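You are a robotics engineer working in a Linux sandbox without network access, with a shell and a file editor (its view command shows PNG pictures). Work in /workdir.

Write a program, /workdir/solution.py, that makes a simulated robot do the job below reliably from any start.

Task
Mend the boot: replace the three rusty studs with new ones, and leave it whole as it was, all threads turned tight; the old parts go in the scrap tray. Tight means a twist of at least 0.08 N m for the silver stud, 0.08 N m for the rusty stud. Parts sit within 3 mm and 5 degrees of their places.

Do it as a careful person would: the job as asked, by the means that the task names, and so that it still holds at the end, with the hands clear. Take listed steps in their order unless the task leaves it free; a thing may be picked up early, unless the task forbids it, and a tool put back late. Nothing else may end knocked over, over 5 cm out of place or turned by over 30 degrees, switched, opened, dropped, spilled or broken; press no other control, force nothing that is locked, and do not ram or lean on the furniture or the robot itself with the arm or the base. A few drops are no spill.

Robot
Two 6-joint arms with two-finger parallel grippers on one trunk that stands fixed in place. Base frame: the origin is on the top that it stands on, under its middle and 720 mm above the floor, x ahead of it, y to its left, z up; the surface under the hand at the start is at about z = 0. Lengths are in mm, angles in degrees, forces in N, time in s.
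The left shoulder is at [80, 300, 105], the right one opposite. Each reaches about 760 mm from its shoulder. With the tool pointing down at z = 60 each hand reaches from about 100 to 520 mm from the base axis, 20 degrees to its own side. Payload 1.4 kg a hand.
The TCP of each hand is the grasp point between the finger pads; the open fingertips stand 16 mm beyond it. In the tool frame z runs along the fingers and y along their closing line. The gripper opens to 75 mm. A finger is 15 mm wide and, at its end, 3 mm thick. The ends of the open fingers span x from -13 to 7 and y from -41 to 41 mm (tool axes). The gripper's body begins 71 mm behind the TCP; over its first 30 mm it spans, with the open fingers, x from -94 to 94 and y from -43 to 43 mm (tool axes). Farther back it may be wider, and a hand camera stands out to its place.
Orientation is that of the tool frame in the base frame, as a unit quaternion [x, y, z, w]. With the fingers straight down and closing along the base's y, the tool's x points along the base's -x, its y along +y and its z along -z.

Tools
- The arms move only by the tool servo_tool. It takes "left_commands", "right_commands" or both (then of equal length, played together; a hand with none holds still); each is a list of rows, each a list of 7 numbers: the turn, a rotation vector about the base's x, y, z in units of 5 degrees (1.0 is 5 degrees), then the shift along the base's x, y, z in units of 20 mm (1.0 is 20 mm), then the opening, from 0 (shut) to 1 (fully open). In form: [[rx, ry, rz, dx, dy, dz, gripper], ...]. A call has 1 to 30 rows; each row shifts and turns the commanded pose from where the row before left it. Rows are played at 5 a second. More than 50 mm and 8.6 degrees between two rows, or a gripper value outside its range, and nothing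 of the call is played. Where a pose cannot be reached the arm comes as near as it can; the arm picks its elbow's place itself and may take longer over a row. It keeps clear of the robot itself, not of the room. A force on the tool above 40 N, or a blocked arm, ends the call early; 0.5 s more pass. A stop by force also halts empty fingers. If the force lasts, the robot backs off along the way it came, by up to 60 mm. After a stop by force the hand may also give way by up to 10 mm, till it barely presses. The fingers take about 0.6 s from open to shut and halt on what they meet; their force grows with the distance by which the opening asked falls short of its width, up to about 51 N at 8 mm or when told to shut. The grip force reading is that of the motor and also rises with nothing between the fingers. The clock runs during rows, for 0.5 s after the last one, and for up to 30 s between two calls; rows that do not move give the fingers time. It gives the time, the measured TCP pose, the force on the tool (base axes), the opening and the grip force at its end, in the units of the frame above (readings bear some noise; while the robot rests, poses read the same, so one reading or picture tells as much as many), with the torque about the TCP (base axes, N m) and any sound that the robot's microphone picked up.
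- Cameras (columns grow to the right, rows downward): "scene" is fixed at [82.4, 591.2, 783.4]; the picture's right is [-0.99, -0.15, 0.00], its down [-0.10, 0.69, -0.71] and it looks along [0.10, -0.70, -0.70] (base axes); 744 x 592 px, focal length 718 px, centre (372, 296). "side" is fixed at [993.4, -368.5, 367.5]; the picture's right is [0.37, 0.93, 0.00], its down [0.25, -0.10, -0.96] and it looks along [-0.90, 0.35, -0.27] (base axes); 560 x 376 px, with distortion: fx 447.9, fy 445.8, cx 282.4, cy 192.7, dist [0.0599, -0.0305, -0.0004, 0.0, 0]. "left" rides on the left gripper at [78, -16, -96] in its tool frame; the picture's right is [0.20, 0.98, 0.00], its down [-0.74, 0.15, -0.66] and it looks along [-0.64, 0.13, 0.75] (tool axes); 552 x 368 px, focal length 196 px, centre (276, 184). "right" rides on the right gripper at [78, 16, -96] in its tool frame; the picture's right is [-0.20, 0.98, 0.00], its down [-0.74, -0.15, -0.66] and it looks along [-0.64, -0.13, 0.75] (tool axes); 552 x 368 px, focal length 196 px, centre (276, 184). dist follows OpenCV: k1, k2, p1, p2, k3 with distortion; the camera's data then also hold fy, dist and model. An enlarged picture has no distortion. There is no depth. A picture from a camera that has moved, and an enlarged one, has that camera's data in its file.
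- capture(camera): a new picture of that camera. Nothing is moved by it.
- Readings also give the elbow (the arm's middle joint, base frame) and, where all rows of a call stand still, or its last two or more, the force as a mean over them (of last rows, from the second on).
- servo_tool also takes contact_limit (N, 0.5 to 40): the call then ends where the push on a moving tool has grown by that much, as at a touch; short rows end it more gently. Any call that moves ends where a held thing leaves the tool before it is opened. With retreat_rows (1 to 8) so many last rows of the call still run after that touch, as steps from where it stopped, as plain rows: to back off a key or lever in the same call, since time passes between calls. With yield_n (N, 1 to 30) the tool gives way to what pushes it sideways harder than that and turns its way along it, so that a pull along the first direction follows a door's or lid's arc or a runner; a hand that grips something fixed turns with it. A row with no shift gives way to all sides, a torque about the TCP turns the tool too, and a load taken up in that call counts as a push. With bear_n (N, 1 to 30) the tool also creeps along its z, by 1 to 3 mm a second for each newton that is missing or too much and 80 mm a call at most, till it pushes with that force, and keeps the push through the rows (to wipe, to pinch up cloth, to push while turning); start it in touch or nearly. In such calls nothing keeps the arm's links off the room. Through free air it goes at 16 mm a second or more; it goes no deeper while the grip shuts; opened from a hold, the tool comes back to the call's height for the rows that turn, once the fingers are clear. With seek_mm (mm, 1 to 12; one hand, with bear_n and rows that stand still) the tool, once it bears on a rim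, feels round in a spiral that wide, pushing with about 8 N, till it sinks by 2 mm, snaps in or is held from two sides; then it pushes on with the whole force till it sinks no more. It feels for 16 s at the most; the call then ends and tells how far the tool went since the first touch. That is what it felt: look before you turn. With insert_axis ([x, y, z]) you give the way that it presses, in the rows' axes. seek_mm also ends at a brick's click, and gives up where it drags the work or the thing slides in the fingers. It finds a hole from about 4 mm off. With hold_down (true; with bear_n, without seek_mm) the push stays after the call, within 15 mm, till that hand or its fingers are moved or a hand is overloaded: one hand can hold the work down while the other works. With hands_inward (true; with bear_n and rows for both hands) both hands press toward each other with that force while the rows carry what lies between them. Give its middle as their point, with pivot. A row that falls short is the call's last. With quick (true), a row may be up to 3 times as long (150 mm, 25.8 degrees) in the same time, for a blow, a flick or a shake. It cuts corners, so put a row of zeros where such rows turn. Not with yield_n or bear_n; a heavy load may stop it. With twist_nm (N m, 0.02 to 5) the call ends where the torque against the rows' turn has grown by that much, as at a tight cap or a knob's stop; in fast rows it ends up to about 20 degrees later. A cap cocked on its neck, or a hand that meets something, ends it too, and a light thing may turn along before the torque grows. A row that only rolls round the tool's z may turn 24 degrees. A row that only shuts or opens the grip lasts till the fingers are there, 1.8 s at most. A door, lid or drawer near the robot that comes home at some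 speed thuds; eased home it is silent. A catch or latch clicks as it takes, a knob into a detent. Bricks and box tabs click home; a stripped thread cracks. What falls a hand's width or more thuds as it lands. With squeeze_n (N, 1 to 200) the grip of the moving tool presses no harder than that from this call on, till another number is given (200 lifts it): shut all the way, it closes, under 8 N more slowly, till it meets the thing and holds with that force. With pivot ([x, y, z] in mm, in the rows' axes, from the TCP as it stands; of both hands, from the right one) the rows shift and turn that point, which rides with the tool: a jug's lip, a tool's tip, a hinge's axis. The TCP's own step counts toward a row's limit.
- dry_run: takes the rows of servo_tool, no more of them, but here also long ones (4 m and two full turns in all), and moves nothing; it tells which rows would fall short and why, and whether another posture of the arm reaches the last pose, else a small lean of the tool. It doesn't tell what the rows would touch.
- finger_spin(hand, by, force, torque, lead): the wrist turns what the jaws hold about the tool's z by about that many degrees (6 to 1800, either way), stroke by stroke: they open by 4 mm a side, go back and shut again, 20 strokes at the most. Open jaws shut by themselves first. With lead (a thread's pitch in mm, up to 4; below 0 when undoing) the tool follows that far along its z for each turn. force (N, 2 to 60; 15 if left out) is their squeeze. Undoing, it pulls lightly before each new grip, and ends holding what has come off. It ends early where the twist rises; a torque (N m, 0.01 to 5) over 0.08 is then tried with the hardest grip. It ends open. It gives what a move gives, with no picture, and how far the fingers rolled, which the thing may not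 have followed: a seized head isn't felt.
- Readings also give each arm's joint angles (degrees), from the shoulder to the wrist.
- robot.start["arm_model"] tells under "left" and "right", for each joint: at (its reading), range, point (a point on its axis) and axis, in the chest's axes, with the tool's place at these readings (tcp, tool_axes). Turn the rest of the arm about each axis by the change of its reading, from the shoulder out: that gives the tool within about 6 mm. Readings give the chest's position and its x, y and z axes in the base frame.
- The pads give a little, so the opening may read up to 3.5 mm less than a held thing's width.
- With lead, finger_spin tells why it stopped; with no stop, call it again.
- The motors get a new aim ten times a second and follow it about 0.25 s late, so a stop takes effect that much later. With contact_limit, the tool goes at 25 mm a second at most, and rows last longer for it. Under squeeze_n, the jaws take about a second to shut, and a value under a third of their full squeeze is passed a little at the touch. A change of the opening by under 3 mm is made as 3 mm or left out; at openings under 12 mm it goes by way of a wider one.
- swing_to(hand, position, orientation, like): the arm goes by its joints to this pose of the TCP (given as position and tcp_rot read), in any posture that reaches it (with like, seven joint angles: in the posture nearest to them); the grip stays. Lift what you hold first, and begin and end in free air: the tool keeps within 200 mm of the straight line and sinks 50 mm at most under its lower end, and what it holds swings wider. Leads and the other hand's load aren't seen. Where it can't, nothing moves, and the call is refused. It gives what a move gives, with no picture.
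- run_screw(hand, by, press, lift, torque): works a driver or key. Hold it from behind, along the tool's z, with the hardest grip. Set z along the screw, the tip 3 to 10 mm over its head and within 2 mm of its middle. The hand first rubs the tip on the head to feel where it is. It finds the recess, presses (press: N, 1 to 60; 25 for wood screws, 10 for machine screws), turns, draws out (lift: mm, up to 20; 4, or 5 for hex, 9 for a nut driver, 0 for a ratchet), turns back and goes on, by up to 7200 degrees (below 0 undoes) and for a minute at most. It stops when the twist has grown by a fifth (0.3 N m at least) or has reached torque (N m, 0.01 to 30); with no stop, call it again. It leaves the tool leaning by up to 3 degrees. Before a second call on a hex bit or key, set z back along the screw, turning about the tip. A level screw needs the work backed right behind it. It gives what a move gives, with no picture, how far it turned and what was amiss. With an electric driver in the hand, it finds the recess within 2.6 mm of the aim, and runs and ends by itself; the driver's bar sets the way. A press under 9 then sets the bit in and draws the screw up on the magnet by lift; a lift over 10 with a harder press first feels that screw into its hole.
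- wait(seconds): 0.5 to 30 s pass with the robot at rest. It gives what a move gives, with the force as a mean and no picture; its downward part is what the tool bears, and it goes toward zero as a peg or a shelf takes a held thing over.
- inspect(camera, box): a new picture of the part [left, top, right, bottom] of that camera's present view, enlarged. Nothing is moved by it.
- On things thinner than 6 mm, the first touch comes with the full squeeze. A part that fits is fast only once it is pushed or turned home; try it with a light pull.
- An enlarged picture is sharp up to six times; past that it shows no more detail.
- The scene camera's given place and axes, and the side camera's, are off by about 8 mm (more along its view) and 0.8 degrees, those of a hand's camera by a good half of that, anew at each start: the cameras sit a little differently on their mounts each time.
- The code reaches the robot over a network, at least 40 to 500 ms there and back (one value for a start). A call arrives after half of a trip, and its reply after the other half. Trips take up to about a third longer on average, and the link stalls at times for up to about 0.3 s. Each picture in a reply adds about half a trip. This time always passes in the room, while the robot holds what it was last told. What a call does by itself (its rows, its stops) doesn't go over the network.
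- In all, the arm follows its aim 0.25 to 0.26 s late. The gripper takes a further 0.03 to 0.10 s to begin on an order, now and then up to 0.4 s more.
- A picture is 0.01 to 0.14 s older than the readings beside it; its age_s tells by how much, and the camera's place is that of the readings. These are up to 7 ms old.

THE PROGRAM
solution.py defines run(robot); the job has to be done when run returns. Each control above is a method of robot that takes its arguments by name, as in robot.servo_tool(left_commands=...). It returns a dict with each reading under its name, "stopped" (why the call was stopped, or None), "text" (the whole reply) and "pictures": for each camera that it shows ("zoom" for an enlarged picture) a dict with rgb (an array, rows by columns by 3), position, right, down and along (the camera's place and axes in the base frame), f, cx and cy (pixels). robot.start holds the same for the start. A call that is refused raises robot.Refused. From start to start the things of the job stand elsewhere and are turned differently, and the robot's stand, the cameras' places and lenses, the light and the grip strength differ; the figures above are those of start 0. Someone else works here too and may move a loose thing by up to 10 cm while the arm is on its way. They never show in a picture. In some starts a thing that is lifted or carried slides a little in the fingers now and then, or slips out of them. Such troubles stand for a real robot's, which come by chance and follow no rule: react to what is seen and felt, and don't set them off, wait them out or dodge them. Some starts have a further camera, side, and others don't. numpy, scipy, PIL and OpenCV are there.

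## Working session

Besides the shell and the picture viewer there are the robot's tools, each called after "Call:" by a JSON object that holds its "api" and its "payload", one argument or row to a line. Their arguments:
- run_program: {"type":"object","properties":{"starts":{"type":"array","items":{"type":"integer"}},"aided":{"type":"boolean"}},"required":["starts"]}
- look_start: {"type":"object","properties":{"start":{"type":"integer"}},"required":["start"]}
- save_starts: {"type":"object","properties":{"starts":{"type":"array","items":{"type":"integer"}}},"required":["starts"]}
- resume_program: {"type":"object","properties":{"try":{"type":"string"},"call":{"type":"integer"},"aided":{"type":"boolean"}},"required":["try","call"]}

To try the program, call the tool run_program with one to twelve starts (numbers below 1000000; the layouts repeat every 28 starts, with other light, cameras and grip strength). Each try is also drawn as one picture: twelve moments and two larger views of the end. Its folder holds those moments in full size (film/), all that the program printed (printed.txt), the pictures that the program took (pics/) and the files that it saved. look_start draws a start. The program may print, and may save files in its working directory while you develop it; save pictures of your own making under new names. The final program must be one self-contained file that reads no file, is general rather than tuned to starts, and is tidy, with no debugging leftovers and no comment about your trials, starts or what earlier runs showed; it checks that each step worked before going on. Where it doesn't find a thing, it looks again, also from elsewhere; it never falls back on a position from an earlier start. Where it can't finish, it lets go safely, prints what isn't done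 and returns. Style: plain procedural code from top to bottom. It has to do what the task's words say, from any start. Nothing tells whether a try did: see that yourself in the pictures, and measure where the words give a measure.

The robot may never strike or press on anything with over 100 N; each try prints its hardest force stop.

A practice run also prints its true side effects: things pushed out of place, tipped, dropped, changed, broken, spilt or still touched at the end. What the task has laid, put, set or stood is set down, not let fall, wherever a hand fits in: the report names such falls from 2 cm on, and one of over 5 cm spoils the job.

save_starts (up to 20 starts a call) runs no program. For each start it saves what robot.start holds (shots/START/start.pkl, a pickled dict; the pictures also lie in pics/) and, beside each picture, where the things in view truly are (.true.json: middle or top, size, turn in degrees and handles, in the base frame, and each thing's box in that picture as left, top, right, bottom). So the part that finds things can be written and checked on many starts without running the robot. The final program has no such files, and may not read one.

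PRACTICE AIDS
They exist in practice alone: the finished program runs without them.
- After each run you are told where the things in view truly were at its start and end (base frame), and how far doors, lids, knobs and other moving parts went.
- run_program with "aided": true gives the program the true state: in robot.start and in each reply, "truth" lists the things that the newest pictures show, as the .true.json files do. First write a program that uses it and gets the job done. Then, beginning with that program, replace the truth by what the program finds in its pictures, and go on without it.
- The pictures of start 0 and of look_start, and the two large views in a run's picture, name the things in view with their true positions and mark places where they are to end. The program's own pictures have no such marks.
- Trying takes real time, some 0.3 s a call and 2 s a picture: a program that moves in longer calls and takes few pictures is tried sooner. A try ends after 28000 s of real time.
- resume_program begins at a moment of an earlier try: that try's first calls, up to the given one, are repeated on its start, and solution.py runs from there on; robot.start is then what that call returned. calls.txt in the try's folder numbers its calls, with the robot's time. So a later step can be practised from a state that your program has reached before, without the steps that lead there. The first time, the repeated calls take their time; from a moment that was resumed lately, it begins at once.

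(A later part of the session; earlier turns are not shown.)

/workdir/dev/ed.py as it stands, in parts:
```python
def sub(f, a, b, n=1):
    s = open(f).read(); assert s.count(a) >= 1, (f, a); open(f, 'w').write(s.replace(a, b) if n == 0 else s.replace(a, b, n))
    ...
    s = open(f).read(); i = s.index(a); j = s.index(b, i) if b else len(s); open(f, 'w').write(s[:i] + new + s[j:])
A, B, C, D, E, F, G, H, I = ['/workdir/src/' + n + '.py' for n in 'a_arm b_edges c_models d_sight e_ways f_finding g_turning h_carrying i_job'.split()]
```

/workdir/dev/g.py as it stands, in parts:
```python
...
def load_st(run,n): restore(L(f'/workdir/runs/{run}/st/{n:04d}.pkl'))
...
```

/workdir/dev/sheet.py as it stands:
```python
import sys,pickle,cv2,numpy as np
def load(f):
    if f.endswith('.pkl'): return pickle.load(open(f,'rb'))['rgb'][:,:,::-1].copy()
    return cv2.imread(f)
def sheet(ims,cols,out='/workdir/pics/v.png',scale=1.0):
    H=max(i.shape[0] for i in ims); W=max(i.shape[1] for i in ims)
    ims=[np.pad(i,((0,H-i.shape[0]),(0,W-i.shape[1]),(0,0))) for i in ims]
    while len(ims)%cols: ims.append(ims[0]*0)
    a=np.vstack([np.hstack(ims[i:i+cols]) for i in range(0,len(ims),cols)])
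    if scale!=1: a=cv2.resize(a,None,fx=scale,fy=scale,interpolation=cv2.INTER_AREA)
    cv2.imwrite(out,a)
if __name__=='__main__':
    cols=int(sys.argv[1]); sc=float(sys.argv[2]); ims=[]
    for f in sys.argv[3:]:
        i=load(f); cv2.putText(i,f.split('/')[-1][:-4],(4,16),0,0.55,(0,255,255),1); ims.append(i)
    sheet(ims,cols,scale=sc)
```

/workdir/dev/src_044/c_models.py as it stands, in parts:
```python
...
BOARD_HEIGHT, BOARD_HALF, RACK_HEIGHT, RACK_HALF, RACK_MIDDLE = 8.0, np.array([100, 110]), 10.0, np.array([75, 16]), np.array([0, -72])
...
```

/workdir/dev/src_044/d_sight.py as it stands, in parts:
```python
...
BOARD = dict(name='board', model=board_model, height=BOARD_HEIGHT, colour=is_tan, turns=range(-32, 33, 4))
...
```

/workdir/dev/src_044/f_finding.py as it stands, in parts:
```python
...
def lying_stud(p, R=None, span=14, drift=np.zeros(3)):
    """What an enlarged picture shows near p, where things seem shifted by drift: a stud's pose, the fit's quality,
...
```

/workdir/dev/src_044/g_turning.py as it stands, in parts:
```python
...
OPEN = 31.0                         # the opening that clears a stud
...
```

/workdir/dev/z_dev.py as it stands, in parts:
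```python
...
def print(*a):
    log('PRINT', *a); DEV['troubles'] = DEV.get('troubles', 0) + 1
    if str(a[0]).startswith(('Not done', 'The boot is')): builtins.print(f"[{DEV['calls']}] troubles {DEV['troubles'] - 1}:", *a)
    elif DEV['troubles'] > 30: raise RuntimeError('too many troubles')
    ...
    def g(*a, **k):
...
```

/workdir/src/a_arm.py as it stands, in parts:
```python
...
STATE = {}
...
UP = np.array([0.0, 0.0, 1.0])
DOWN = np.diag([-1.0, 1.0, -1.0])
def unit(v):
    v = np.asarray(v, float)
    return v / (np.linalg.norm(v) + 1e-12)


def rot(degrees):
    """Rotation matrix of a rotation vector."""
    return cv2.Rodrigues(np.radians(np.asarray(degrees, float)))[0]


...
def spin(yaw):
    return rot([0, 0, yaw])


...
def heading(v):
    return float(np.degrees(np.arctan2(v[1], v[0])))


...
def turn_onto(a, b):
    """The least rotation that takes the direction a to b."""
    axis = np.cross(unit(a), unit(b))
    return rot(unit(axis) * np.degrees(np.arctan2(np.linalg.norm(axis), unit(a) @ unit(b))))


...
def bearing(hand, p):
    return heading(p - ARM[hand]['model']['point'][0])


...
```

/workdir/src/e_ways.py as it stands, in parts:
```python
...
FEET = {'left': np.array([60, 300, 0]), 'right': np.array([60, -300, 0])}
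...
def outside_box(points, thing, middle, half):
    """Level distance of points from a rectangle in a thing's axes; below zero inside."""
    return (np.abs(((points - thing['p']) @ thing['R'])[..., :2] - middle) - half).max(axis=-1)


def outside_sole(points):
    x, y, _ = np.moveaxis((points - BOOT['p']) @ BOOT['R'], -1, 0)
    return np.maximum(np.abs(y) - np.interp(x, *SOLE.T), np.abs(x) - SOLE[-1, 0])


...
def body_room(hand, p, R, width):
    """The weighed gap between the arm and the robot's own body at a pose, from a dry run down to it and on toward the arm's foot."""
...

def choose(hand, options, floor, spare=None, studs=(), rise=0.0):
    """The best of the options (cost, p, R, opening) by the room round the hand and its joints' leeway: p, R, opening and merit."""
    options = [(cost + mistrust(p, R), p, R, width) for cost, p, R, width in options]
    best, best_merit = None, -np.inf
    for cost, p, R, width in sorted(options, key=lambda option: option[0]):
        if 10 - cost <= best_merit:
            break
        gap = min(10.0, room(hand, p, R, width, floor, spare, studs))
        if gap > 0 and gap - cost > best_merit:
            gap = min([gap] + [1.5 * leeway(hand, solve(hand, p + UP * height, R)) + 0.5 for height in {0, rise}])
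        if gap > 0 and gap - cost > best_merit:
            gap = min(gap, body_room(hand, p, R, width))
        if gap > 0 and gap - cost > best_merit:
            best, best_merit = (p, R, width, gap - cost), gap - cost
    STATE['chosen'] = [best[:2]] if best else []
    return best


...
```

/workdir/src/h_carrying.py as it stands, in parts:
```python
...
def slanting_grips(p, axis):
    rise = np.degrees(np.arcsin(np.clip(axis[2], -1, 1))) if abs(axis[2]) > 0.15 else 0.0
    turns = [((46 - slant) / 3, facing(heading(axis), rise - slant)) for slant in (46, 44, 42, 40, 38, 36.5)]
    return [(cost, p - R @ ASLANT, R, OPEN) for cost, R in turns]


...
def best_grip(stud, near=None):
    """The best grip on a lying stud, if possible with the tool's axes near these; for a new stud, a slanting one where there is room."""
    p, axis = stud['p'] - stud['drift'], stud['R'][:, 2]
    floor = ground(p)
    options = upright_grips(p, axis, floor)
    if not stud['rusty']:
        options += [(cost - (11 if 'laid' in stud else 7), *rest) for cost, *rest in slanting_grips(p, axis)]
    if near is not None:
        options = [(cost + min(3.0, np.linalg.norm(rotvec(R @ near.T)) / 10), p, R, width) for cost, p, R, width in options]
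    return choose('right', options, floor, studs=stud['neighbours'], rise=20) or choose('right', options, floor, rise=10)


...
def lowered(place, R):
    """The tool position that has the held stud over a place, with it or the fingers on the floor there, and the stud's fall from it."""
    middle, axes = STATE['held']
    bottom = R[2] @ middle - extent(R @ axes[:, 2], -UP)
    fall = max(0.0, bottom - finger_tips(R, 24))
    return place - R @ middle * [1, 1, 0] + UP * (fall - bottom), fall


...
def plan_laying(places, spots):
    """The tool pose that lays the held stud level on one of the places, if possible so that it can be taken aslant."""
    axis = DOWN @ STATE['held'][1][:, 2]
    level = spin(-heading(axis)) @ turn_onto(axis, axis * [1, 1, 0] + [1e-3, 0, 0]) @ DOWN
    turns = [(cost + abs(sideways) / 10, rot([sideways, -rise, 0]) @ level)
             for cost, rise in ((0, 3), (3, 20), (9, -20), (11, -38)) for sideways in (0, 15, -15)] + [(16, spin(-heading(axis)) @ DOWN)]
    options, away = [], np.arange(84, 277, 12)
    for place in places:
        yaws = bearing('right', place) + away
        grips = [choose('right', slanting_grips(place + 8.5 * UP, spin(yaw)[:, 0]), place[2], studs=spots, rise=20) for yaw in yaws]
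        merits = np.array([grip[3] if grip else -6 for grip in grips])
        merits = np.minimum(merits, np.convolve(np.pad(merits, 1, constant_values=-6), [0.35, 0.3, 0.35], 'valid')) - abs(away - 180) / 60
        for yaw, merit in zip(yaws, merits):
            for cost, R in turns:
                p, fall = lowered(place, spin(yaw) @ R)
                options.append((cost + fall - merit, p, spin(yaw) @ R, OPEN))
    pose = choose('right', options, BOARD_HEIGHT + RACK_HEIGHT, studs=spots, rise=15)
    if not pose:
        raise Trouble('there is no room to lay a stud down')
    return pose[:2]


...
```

View /workdir/shots/10/pics/000_scene.png

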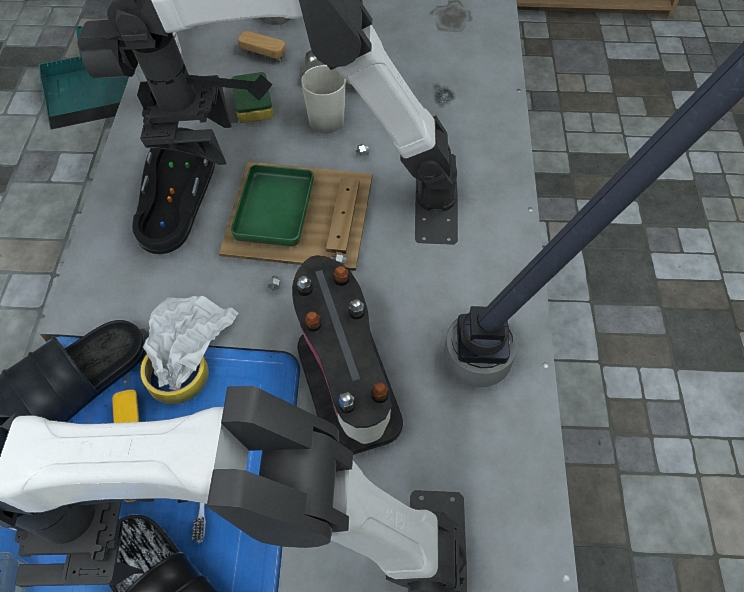

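```bash
cd /workdir && cat > dev/t90.py <<'EOF'
exec(open('/workdir/dev/g.py').read())
def all_places():
    places = [FEET['right'] + spin(yaw) @ [distance, 0, 0] for distance in (160, 180, 200, 225) for yaw in range(-60, 41, 20)]
    places = [p for p in places if outside_box(p, BOARD, 0, BOARD_HALF) > 25 and outside_sole(p) > 72]
    places += [BOARD['p'] + BOARD['R'] @ np.r_[RACK_MIDDLE + [x, 0], RACK_HEIGHT] for x in (-62, -25, 25, 62)]
    return places
run,n=sys.argv[1],int(sys.argv[2])
load_st(run,n); STATE['failed']=[]
places=all_places()
away=np.arange(84,277,12)
tab=[]
for place in places:
    yaws=bearing('right',place)+away
    grips=[choose('right', slanting_grips(place + 8.5 * UP, spin(yaw)[:, 0]), place[2], rise=20) for yaw in yaws]
    m=np.array([g[3] if g else -6 for g in grips]); ok=np.array([bool(g) for g in grips])
    m=np.minimum(m, np.convolve(np.pad(m, 1, constant_values=-6), [0.35, 0.3, 0.35], 'valid')) - abs(away - 180) / 60
    tab.append((place,yaws,m,ok))
    print(place.round(), ' '.join(f'{v:4.1f}' if o else '   .' for v,o in zip(m,ok)))
for a in range(0,360,30):
    ax=unit([np.cos(np.radians(a)),np.sin(np.radians(a)),0.1])
    STATE['held']=(np.array([0,0,12.]), turn_onto(UP,ax))
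    axis = DOWN @ STATE['held'][1][:, 2]
    level = spin(-heading(axis)) @ turn_onto(axis, axis * [1, 1, 0] + [1e-3, 0, 0]) @ DOWN
    turns = [(cost + abs(sideways) / 10, rot([sideways, -rise, 0]) @ level) for cost, rise in ((0, 3), (3, 20), (9, -20), (11, -38)) for sideways in (0, 15, -15)] + [(16, spin(-heading(axis)) @ DOWN)]
    out=[]
    for want in (True,False):
        options=[];info={}
        for place,yaws,m,ok in tab:
            for yaw,merit,o,aw in zip(yaws,m,ok,away):
                if o!=want: continue
                for cost,R in turns:
                    p,fall=lowered(place,spin(yaw)@R); options.append((cost+fall-merit,p,spin(yaw)@R,OPEN)); info[id(p)]=(place.round(),int(aw),round(merit,1),cost,round(fall,1))
        pose=choose('right',options,18,rise=15)
        out.append((round(pose[3],1),info[id(pose[0])]) if pose else None)
    print(a,*out)
EOF
python dev/t90.py 044_start486 691
```

```text
[ 140. -439.    0.]    .    .    .    .    .    .    .    .    .    .    .    .    .    .    .    .    .
[ 183. -403.    0.]    .    .    .    .    .    .    .    .    .    .    .    .    .    .    .    .    .
[ 150. -456.    0.]    .    .    .    .    .    .    .    .    .    .    .    .    . -4.3    .    .    .
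[ 198. -416.    0.]    .    .    .    .    .    .    .    .    .    .    .    .    . -4.6    .    .    .
[ 160. -473.    0.]    .    .    .    .    . -4.8    .    .    .    .    .    .  0.2  0.0    .    .    .
[ 213. -429.    0.]    .    .    .    .    .    .    .    .    .    .    .    .    .    .    .    .    .
[ 173. -495.    0.]    .    .    .    .    .    .    .    .    .    .    . -0.5 -0.9    .    .    .    .
[ 232. -445.    0.]    .    .    .    .    .    .    .    .    .    .    .    .    .    .    .    .    .
[ 202. -183.   18.]    .    . -2.1  0.3  0.8 -1.4    .    .    .    .    . -2.2 -2.2    .    .    .    .
[ 198. -220.   18.]    .    .    . -0.9 -0.6    .    .    .    .    .    .    . -3.9 -3.8    .    .    .
[ 193. -270.   18.]    .    .    .    .    .    .    .    .    .    .    .    .    .    .    .    .    .
[ 189. -306.   18.]    .    .    .    .    .    .    .    .    .    .    .    .    . -4.2 -4.3    .    .
0 (np.float64(10.8), (array([ 202., -183.,   18.]), 132, np.float64(0.8), 0.0, 0.0)) (np.float64(2.8), (array([ 198., -220.,   18.]), 108, np.float64(-7.2), 0.0, 0.0))
30 (np.float64(7.0), (array([ 202., -183.,   18.]), 132, np.float64(0.8), 0.0, 0.0)) (np.float64(2.4), (array([ 202., -183.,   18.]), 84, np.float64(-7.6), 0.0, 0.0))
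60 (np.float64(5.4), (array([ 198., -220.,   18.]), 228, np.float64(-3.9), 0.0, 0.0)) (np.float64(2.9), (array([ 193., -270.,   18.]), 192, np.float64(-6.2), 0.0, 0.0))
90 (np.float64(3.6), (array([ 198., -220.,   18.]), 132, np.float64(-0.6), 1.5, 0.0)) (np.float64(3.6), (array([ 198., -220.,   18.]), 204, np.float64(-6.4), 0.0, 0.0))
120 (np.float64(7.8), (array([ 198., -220.,   18.]), 132, np.float64(-0.6), 1.5, 0.0)) (np.float64(3.8), (array([ 198., -220.,   18.]), 168, np.float64(-6.2), 0.0, 0.0))
150 (np.float64(9.4), (array([ 198., -220.,   18.]), 132, np.float64(-0.6), 0.0, 0.0)) (np.float64(3.3), (array([ 198., -220.,   18.]), 144, np.float64(-6.6), 0.0, 0.0))
180 (np.float64(6.2), (array([ 198., -220.,   18.]), 120, np.float64(-0.9), 0.0, 0.0)) (np.float64(2.6), (array([ 198., -220.,   18.]), 96, np.float64(-7.4), 0.0, 0.0))
210 (np.float64(3.2), (array([ 189., -306.,   18.]), 240, np.float64(-4.2), 1.5, 0.0)) (np.float64(2.8), (array([ 198., -220.,   18.]), 252, np.float64(-7.2), 0.0, 0.0))
240 (np.float64(6.2), (array([ 198., -220.,   18.]), 240, np.float64(-3.8), 0.0, 0.0)) (np.float64(2.3), (array([ 193., -270.,   18.]), 204, np.float64(-6.4), 0.0, 0.0))
270 (np.float64(7.1), (array([ 202., -183.,   18.]), 144, np.float64(-1.4), 1.5, 0.0)) (np.float64(4.0), (array([ 198., -220.,   18.]), 180, np.float64(-6.0), 0.0, 0.0))
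300 (np.float64(10.8), (array([ 202., -183.,   18.]), 132, np.float64(0.8), 0.0, 0.0)) (np.float64(4.0), (array([ 198., -220.,   18.]), 180, np.float64(-6.0), 0.0, 0.0))
330 (np.float64(10.8), (array([ 202., -183.,   18.]), 132, np.float64(0.8), 0.0, 0.0)) (np.float64(3.4), (array([ 198., -220.,   18.]), 144, np.float64(-6.6), 0.0, 0.0))
```

```bash
cd /workdir && cat src/f_finding.py | sed -n 95,226p; sed -n 385,417p runs/044_start486/log.txt | cut -c1-230
```

```text
    if rusty:
        score *= outside_box(places, TRAY, 0, TRAY_HALF) > 0
    peaks = (score == cv2.dilate(score, np.ones((13, 13)))) & (score > 0.2)
    return list(places[peaks][np.argsort(-score[peaks])])


def floor_spots(picture):
    return stud_spots(picture, 13, False)[:8] + stud_spots(picture, 13, True)[:3]


def judge_stud(picture, p, R):
    """Two shares of a stud's edges that are found: of those on its dome and shank, which tell its ends apart, and of
    those in the direction with fewest, which tell it from things of parallel lines."""
    edges = visible(picture, stud_model, p, R)
    if len(edges) < 8:
        return 0.0, 0.0
    _, normals, distance, weight = match_edges(picture, edges, 3)
    found = weight * np.exp(-0.5 * (distance / 0.8) ** 2)
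    ends = np.abs((edges[:, :3] - p) @ R[:, 2]) > HEX_HALF + 0.6
    return found[ends].sum() / max(1, ends.sum()), 2 * np.linalg.eigvalsh((normals.T * found) @ normals / len(edges))[0]


def seeming_height(p, R, drift):
    """How high a lying stud seems to be over its ground, where things seem shifted sideways by drift."""
    return p[2] - extent(R[:, 2], -UP) - ground(p - drift)


def lying_stud(p, R=None, span=14, drift=np.zeros(3)):
    """What an enlarged picture shows near p, where things seem shifted by drift: a stud's pose, the fit's quality,
    its seeming height over its ground and its kind."""
    picture = look('right', p, np.clip(np.linalg.norm(p - tool('right')[0]) / 40 + 2.5, 3, 6))
    picture = hiding(picture, [seat(k, 8) + 13 * BALL for k, state in enumerate(STATE['seats']) if state != 'empty'])
    middle, best = np.r_[p[:2], ground(p - drift) + LYING_HEIGHT + drift[2]], dict(p=p, quality=0.0, rusty=None)
    doubt = (10, 10, 5, 15, 15, 15)
    for turns, height in ([] if R is None else [([R], 0)]) + [(LYING, 0), (ON_END, 3), (LYING, -8), (LYING, 8)]:
        if best['quality'] < 0.48 and (height == 0 or best['quality'] > 0.15):
            p, R, quality = locate(picture, stud_model, middle, turns, span, 0.5, doubt, (height,), 8)
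            flipped = fit([picture], stud_model, p, R @ rot([180, 0, 0]), [4, 3, 2, 2], doubt)
            if flipped[2] > quality - 0.05:
                p, R = max((p, R), flipped[:2], key=lambda pose: judge_stud(picture, *pose))
            high = seeming_height(p, R, drift)
            quality = min(quality, 1.3 * judge_stud(picture, p, R)[1]) - 0.01 * max(0.0, abs(high - drift[2]) - 7)
            if quality > best['quality']:
                best = dict(p=p, R=R, quality=quality, high=high, rusty=share_of(picture, is_rust, p, 5) > 0.3)
    return best


def is_kind(stud, rusty, quality=0.35):
    return stud['rusty'] == rusty and stud['quality'] > quality


def find_loose(rusty):
    """A loose stud of a kind that can be gripped, looked for from place to place and then seen from above, with what lies round it."""
    examined = []
    for place in VIEWS + VIEWS_OF_FOOT:
        while True:
            travel('right', *aloft('right', *place))
            picture = survey()
            spots = stud_spots(picture, 13, rusty)[:8] + stud_spots(picture, SOLE_HEIGHT + LYING_HEIGHT, rusty)[:2 * picture['has boot']]
            studs = (lying_stud(p) for p in spots if all(np.linalg.norm(p - other) > 25 for other in examined))
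            stud = next((stud for stud in studs if is_kind(stud, rusty)), None)
            if not stud or len(examined) > 10:
                break
            examined.append(stud['p'])
            if np.linalg.norm(stud['p'] - FEET['right']) > 140:     # any nearer, the arm would hide it
                hover('right', stud['p'])
                picture = survey()
                stud = lying_stud(stud['p'], stud['R'], 25)
            if is_kind(stud, rusty):
                neighbours = [p for p in floor_spots(picture) if np.linalg.norm(p - stud['p']) > 20]
                stays = any(np.linalg.norm((p - stud['p'])[:2]) < 20 for p, _ in STATE['failed'])
                stud.update(drift=np.clip(stud['high'], -12, 12) * UP, neighbours=neighbours, stays=stays)
                if best_grip(stud):
                    return stud
    raise Trouble(f"no loose {'rusty' if rusty else 'new'} stud is to be seen where it can be gripped")


def seated_stud(hand, k, out):
    """The stud on a seat, from an enlarged picture: how far it stands out (as given, unless it shows clearly) and the yaw
    at which jaws meet its flats. None if the seat's brass lies bare."""
    picture = look(hand, seat(k, 8), 4)
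    fits = [fit([picture], stud_model, seat(k, HEX_HALF + height), spin(yaw), [8, 5, 3, 2, 2], (0.4, 0.4, 4, 0.5, 0.5, 15))
            for height in (0, 2.6, 5.2) for yaw in range(0, 60, 15)]
    p, R, quality, _ = max(fits, key=lambda result: result[2])
    if quality > 0.33 or share_of(picture, is_tan, seat(k), 4) < 0.15:
        return dict(out=p[2] - seat(k, HEX_HALF)[2] if quality > 0.33 else out, flats=heading(R[:, 0]) + 30)


def holding():
    """Tells whether the right hand, which does all the carrying, has a stud."""
    if reading('right', 'grip_width') < 10:
        STATE['held'] = None
    return STATE['held'] is not None


def held_pose():
    """Where the stud in the right hand is believed to be."""
    if not holding():
        raise Trouble('the stud slipped out of the fingers')
    p, R = tool('right')
    return p + R @ STATE['held'][0], R @ STATE['held'][1]


def centred(middle, axes):
    """A stud's middle (tool axes), moved to where the jaws put it."""
    across = np.array([0.0, 1.0, 0.0])
    return np.array([middle[0], (extent(axes[:, 2], -across) - extent(axes[:, 2], across)) / 2, middle[2]])


def note_held(p, R, rusty):
    p_tool, R_tool = tool('right')
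    STATE['held'], STATE['held rusty'] = (centred((p - p_tool) @ R_tool, R_tool.T @ R), R_tool.T @ R), rusty


def measure_held():
    """Finds how the stud sits in the fingers. If it showed clearly, returns the picture with the stud masked."""
    picture = look('right', held_pose()[0], 4)
    (p_tool, axes), (middle, turn) = tool('right'), STATE['held']
    shifts, best = grid(axes.T[::2], [6, 6], [0.75, 0.75]), (0.0, None)
    for tilt, swing in [(0, 0), (15, 0), (-15, 0), (0, 20), (0, -20), (30, 0), (-30, 0), (0, 45), (0, -45), (50, 0), (-50, 0)]:
        for roll in (0, 20, 40) if best[0] < 0.52 else ():
            R = axes @ rot([0, tilt, swing]) @ turn @ spin(roll)
            p = p_tool + axes @ centred(middle, axes.T @ R)
            for shift in (0, best_shift(picture, visible(picture, stud_model, p, R)[::2], shifts, 2.0)[0]):
                p_fit, R_fit, quality, _ = fit([picture], stud_model, p + shift, R, [8, 5, 3, 2, 2], (4, 0.3, 4, 10, 10, 10), axes=axes)
                quality -= 0.006 * np.linalg.norm(p_fit - p)
                best = max(best, (quality, ((p_fit - p_tool) @ axes, axes.T @ R_fit)), key=lambda result: result[0])
    if best[0] > 0.36:
        STATE['held'] = best[1]
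        p, R = held_pose()
        rings = np.array([ring(UP * z, radius + 0.8, 12)[:, :3] for radius, z in np.r_[PROFILE[:1], [[2.5, 0]], PROFILE[1:] + [1.3, 0]]])
        return hiding(picture, [p + part.reshape(-1, 3) @ R.T for part in (rings[:2], rings[2:])])
 360    527     move(right, [196.2,-218.6,36.6], <y-30 z[-0.1,0.05,-0.99]>) = None -> r [196.0,-218.7,38.7] <y-30 z[-0.09,0.06,-0.99]> F[0.4, 1.0, 0.2] Tz-0.02 w18.5 g23.3  
 362    530     move(right, [195.8,-218.5,64.5], <y-30 z[-0.09,0.06,-0.99]>) = None -> r [196.5,-218.8,64.6] <y-30 z[-0.09,0.06,-0.99]> F[0.1, 1.3, -1.5] Tz0.01 w29.7 g0.0  
 362    530    < set_down = ([197.1,-219.2,28.7], <y-209 z[-0.87,0.49,0.05]>)  
 363    530    lying_stud([197.1,-219.2,28.7], <y-209 z[-0.87,0.49,0.05]>, 22, [0.0,0.0,0.0]) = {p=[196.9,-218.4,29.8] R=<y-210 z[-0.87,0.5,-0.02]> quality=0.58 high=3.23 rusty=False} TRUE silver [219.0, -212.0, 27.0] yaw-118.0 ti
 363    530   < lay_down = {p=[196.9,-218.4,29.8] R=<y-210 z[-0.87,0.5,-0.02]> rusty=False quality=0.58 high=3.23 drift=[0.0,0.0,3.2]}  
 363    530   > pick_up({p=[196.9,-218.4,29.8] R=<y-210 z[-0.87,0.5,-0.02]> rusty=False quality=0.58 high=3.23 drift=[0.0,0.0,3.2]})
 366    530    plan_grip({p=[196.9,-218.4,29.8] R=<y-210 z[-0.87,0.5,-0.02]> rusty=False quality=0.58 high=3.23 drift=[0.0,0.0,3.2]}) = ([189.5,-214.2,39.0], <y-210 z[0.53,-0.31,-0.79]>, 31.00)  
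 368    536    go_over(right, [189.5,-214.2,79.0], <y-210 z[0.53,-0.31,-0.79]>) = None -> r [189.4,-216.3,79.0] <y-210 z[0.53,-0.31,-0.79]> F[1.6, 0.4, 2.6] Tz0.01 w29.7 g0.1  
 369    536    lying_stud([196.9,-218.4,29.8], <y-210 z[-0.87,0.5,-0.02]>, 20, [0.0,0.0,3.2]) = {p=[203.6,-223.7,30.1] R=<y-207 z[-0.89,0.46,-0.06]> quality=0.58 high=3.36 rusty=False} TRUE silver [219.0, -212.0, 27.0] yaw-118.0 t
 372    536    plan_grip({p=[203.6,-223.7,30.1] R=<y-207 z[-0.89,0.46,-0.06]> rusty=False quality=0.58 high=3.36 drift=[6.7,-5.3,3.4]}, <y-210 z[0.53,-0.31,-0.79]>) = ([195.8,-219.7,39.1], <y-207 z[0.57,-0.3,-0.77]>, 31.00)  
 373    538    move(right, [195.8,-219.7,59.1], <y-207 z[0.57,-0.3,-0.77]>) = None -> r [196.4,-220.6,58.9] <y-207 z[0.58,-0.3,-0.76]> F[-1.5, 1.5, 0.3] Tz-0.05 w29.7 g0.0  
 374    538    lying_stud([203.6,-223.7,30.1], <y-207 z[-0.89,0.46,-0.06]>, 14, [6.7,-5.3,3.4]) = {p=[203.8,-223.9,28.8] R=<y-206 z[-0.89,0.44,-0.07]> quality=0.54 high=1.99 rusty=False} TRUE silver [219.0, -212.0, 27.0] yaw-118.0
 377    538    plan_grip({p=[203.8,-223.9,28.8] R=<y-206 z[-0.89,0.44,-0.07]> rusty=False quality=0.54 high=1.99 drift=[6.9,-5.5,2.0]}, <y-207 z[0.57,-0.3,-0.77]>) = ([195.9,-220.0,37.7], <y-206 z[0.58,-0.28,-0.77]>, 31.00)  
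 379    540    move(right, [195.9,-220.0,51.7], <y-206 z[0.58,-0.28,-0.77]>) = None -> r [196.1,-220.1,52.9] <y-207 z[0.58,-0.29,-0.76]> F[0.1, 0.2, 0.2] Tz0.01 w29.7 g0.0  
 379    540    settle(right, [203.4,-223.7,41.8], <y-206 z[0.58,-0.28,-0.77]>, [0.0,0.0,13.0], 1.30, 3) = None -> r [196.1,-220.1,52.9] <y-207 z[0.58,-0.29,-0.76]> F[0.1, 0.2, 0.2] Tz0.01 w29.7 g0.0  
 380    541    ODD ["right hand out of reach, approached as far as the arm can: row 2 (row 2: the arm would meet the robot's body; short by 4.0 mm and 0.0 degrees)"]
 381    542    reset right [0.5,2.9,3.1,-6.0,0.1,-0.4] -> [-0.0,0.1,0.0,-0.1,0.0,-0.0] moved [-0.1,-0.1,0.2] 
 381    542  PRINT put_in: the right hand could not go where it was sent
 381    542  > put_in(0)
 381    542   > find_loose()
 382    546    go_over(right, [200.0,-300.0,181.0], <y0 z[0.0,0.0,-1.0]>) = None -> r [203.1,-300.1,180.3] <y0 z[0.05,0.0,-1.0]> F[0.4, 1.0, 0.2] Tz0.02 w29.7 g0.0  
 383    546    spot(board, pic) = True [266.3,-253.8,8.0] 
 383    546    spot(scrap tray, pic) = True [312.0,-258.1,30.0] 
 383    546    cups ([234.8,-472.9,92.6])
 384    546    lying_stud([286.9,-126.2,13.0]) = {p=[293.2,-112.0,13.2] R=<y-93 z[-0.04,-1.0,-0.05]> quality=0.64 high=4.52 rusty=False} TRUE silver [310.0, -107.0, 9.0] yaw-2.0 tilt90 z[-4.0, 21.0] 
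 386    552    reset right [0.2,0.0,0.2,1.4,-0.3,-0.5] -> [0.0,-0.0,0.2,0.2,-0.1,-0.1] moved [1.4,0.5,0.2] 
 386    552    go_over(right, [277.7,-124.6,181.0], <y39 z[0.0,0.0,-1.0]>) = None -> r [284.1,-119.7,180.6] <y38 z[0.03,0.02,-1.0]> F[0.0, 0.4, 1.4] Tz0.0 w29.7 g0.2  
 387    552    refind q0.77 d [1.6,0.1,-1.4] [-0.2,0.1,0.1]
 387    552    spot(board, pic) = True [266.9,-258.5,8.0] 
 387    552    spot(scrap tray, pic) = True [310.0,-265.4,30.0] 
 388    552    lying_stud([293.2,-112.0,13.2], <y-93 z[-0.04,-1.0,-0.05]>, 25) = {p=[291.6,-114.6,9.7] R=<y-92 z[-0.04,-1.0,-0.04]> quality=0.54 high=1.01 rusty=False} TRUE silver [310.0, -107.0, 9.0] yaw-2.0 tilt90 z[-4.0, 21.0] 
 388    552   < find_loose = {p=[291.6,-114.6,9.7] R=<y-92 z[-0.04,-1.0,-0.04]> quality=0.54 high=1.01 rusty=False drift=[0.0,0.0,1.0] stays=False}  
 388    552   > pick_up({p=[291.6,-114.6,9.7] R=<y-92 z[-0.04,-1.0,-0.04]> quality=0.54 high=1.01 rusty=False drift=[0.0,0.0,1.0] stays=False})
```

```bash
cd /workdir && cat dev/ed.py && cat > dev/p16.py <<'EOF'
exec(open('/workdir/dev/ed.py').read())
sub('h_carrying', """        for yaw, merit in zip(yaws, merits):
""", """        for yaw, merit in zip(yaws, merits - [0 if grip else 10 for grip in grips]):
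""")
sub('h_carrying', """    return choose('right', options, floor, studs=stud['neighbours'], rise=20) or choose('right', options, floor, rise=10)
""", """    return (choose('right', options, floor, studs=stud['neighbours'], rise=20, drift=stud['drift'])
            or choose('right', options, floor, rise=10, drift=stud['drift']))
""")
sub('e_ways', "def choose(hand, options, floor, spare=None, studs=(), rise=0.0):", "def choose(hand, options, floor, spare=None, studs=(), rise=0.0, drift=0.0):")
sub('e_ways', "body_room(hand, p, R, width))\n", "body_room(hand, p + drift, R, width))\n")
sub('f_finding', '''def find_loose(rusty):
    """A loose stud of a kind that can be gripped, looked for from place to place and then seen from above, with what lies round it."""
''', '''def had_trouble(p, within):
    return any(np.linalg.norm((p - other)[:2]) < within for other, _ in STATE['failed'])


def find_loose(rusty):
    """A loose stud of a kind that can be gripped, looked for from place to place and then seen from above, with what lies round it."""
''')
sub('f_finding', """            studs = (lying_stud(p) for p in spots if""", """            spots.sort(key=lambda p: not had_trouble(p, 35))        # a stud left lying takes up room that the next one needs
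            studs = (lying_stud(p) for p in spots if""")
sub('f_finding', """                stays = any(np.linalg.norm((p - stud['p'])[:2]) < 20 for p, _ in STATE['failed'])
                stud.update(drift=np.clip(stud['high'], -12, 12) * UP, neighbours=neighbours, stays=stays)
""", """                stud.update(drift=np.clip(stud['high'], -12, 12) * UP, neighbours=neighbours, stays=had_trouble(stud['p'], 20))
""")
EOF
python dev/p16.py && diff -r dev/src_044 src; cat dev/b.sh
```

```text
def sub(f, a, b, n=1):
    s = open(f).read(); assert s.count(a) >= 1, (f, a); open(f, 'w').write(s.replace(a, b) if n == 0 else s.replace(a, b, n))
def cut(f, a, b, new):
    s = open(f).read(); i = s.index(a); j = s.index(b, i) if b else len(s); open(f, 'w').write(s[:i] + new + s[j:])
A, B, C, D, E, F, G, H, I = ['/workdir/src/' + n + '.py' for n in 'a_arm b_edges c_models d_sight e_ways f_finding g_turning h_carrying i_job'.split()]
#!/bin/bash
cd /workdir; cat src/[a-y]_*.py dev/z_dev.py "$@" > solution.py; python3 -m py_compile solution.pyTraceback (most recent call last):
  File "/workdir/dev/p16.py", line 2, in <module>
    sub('h_carrying', """        for yaw, merit in zip(yaws, merits):
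    ~~~^^^^^^^^^^^^^^^^^^^^^^^^^^^^^^^^^^^^^^^^^^^^^^^^^^^^^^^^^^^^^^
    """, """        for yaw, merit in zip(yaws, merits - [0 if grip else 10 for grip in grips]):
    ^^^^^^^^^^^^^^^^^^^^^^^^^^^^^^^^^^^^^^^^^^^^^^^^^^^^^^^^^^^^^^^^^^^^^^^^^^^^^^^^^^^^^^^^^^^^
    """)
    ^^^^
  File "<string>", line 2, in sub
FileNotFoundError: [Errno 2] No such file or directory: 'h_carrying'
```

```bash
cd /workdir && sed -i "s/sub('h_carrying'/sub(H/; s/sub('e_ways'/sub(E/; s/sub('f_finding'/sub(F/" dev/p16.py && python dev/p16.py && diff -r dev/src_044 src; dev/b.sh; cp -r src dev/src_045
```

```text
diff -r dev/src_044/e_ways.py src/e_ways.py
110c110
< def choose(hand, options, floor, spare=None, studs=(), rise=0.0):
---
> def choose(hand, options, floor, spare=None, studs=(), rise=0.0, drift=0.0):
121c121
<             gap = min(gap, body_room(hand, p, R, width))
---
>             gap = min(gap, body_room(hand, p + drift, R, width))
diff -r dev/src_044/f_finding.py src/f_finding.py
145a146,149
> def had_trouble(p, within):
>     return any(np.linalg.norm((p - other)[:2]) < within for other, _ in STATE['failed'])
> 
> 
153a158
>             spots.sort(key=lambda p: not had_trouble(p, 35))        # a stud left lying takes up room that the next one needs
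165,166c170
<                 stays = any(np.linalg.norm((p - stud['p'])[:2]) < 20 for p, _ in STATE['failed'])
<                 stud.update(drift=np.clip(stud['high'], -12, 12) * UP, neighbours=neighbours, stays=stays)
---
>                 stud.update(drift=np.clip(stud['high'], -12, 12) * UP, neighbours=neighbours, stays=had_trouble(stud['p'], 20))
diff -r dev/src_044/h_carrying.py src/h_carrying.py
46c46,47
<     return choose('right', options, floor, studs=stud['neighbours'], rise=20) or choose('right', options, floor, rise=10)
---
>     return (choose('right', options, floor, studs=stud['neighbours'], rise=20, drift=stud['drift'])
>             or choose('right', options, floor, rise=10, drift=stud['drift']))
157c158
<         for yaw, merit in zip(yaws, merits):
---
>         for yaw, merit in zip(yaws, merits - [0 if grip else 10 for grip in grips]):
```

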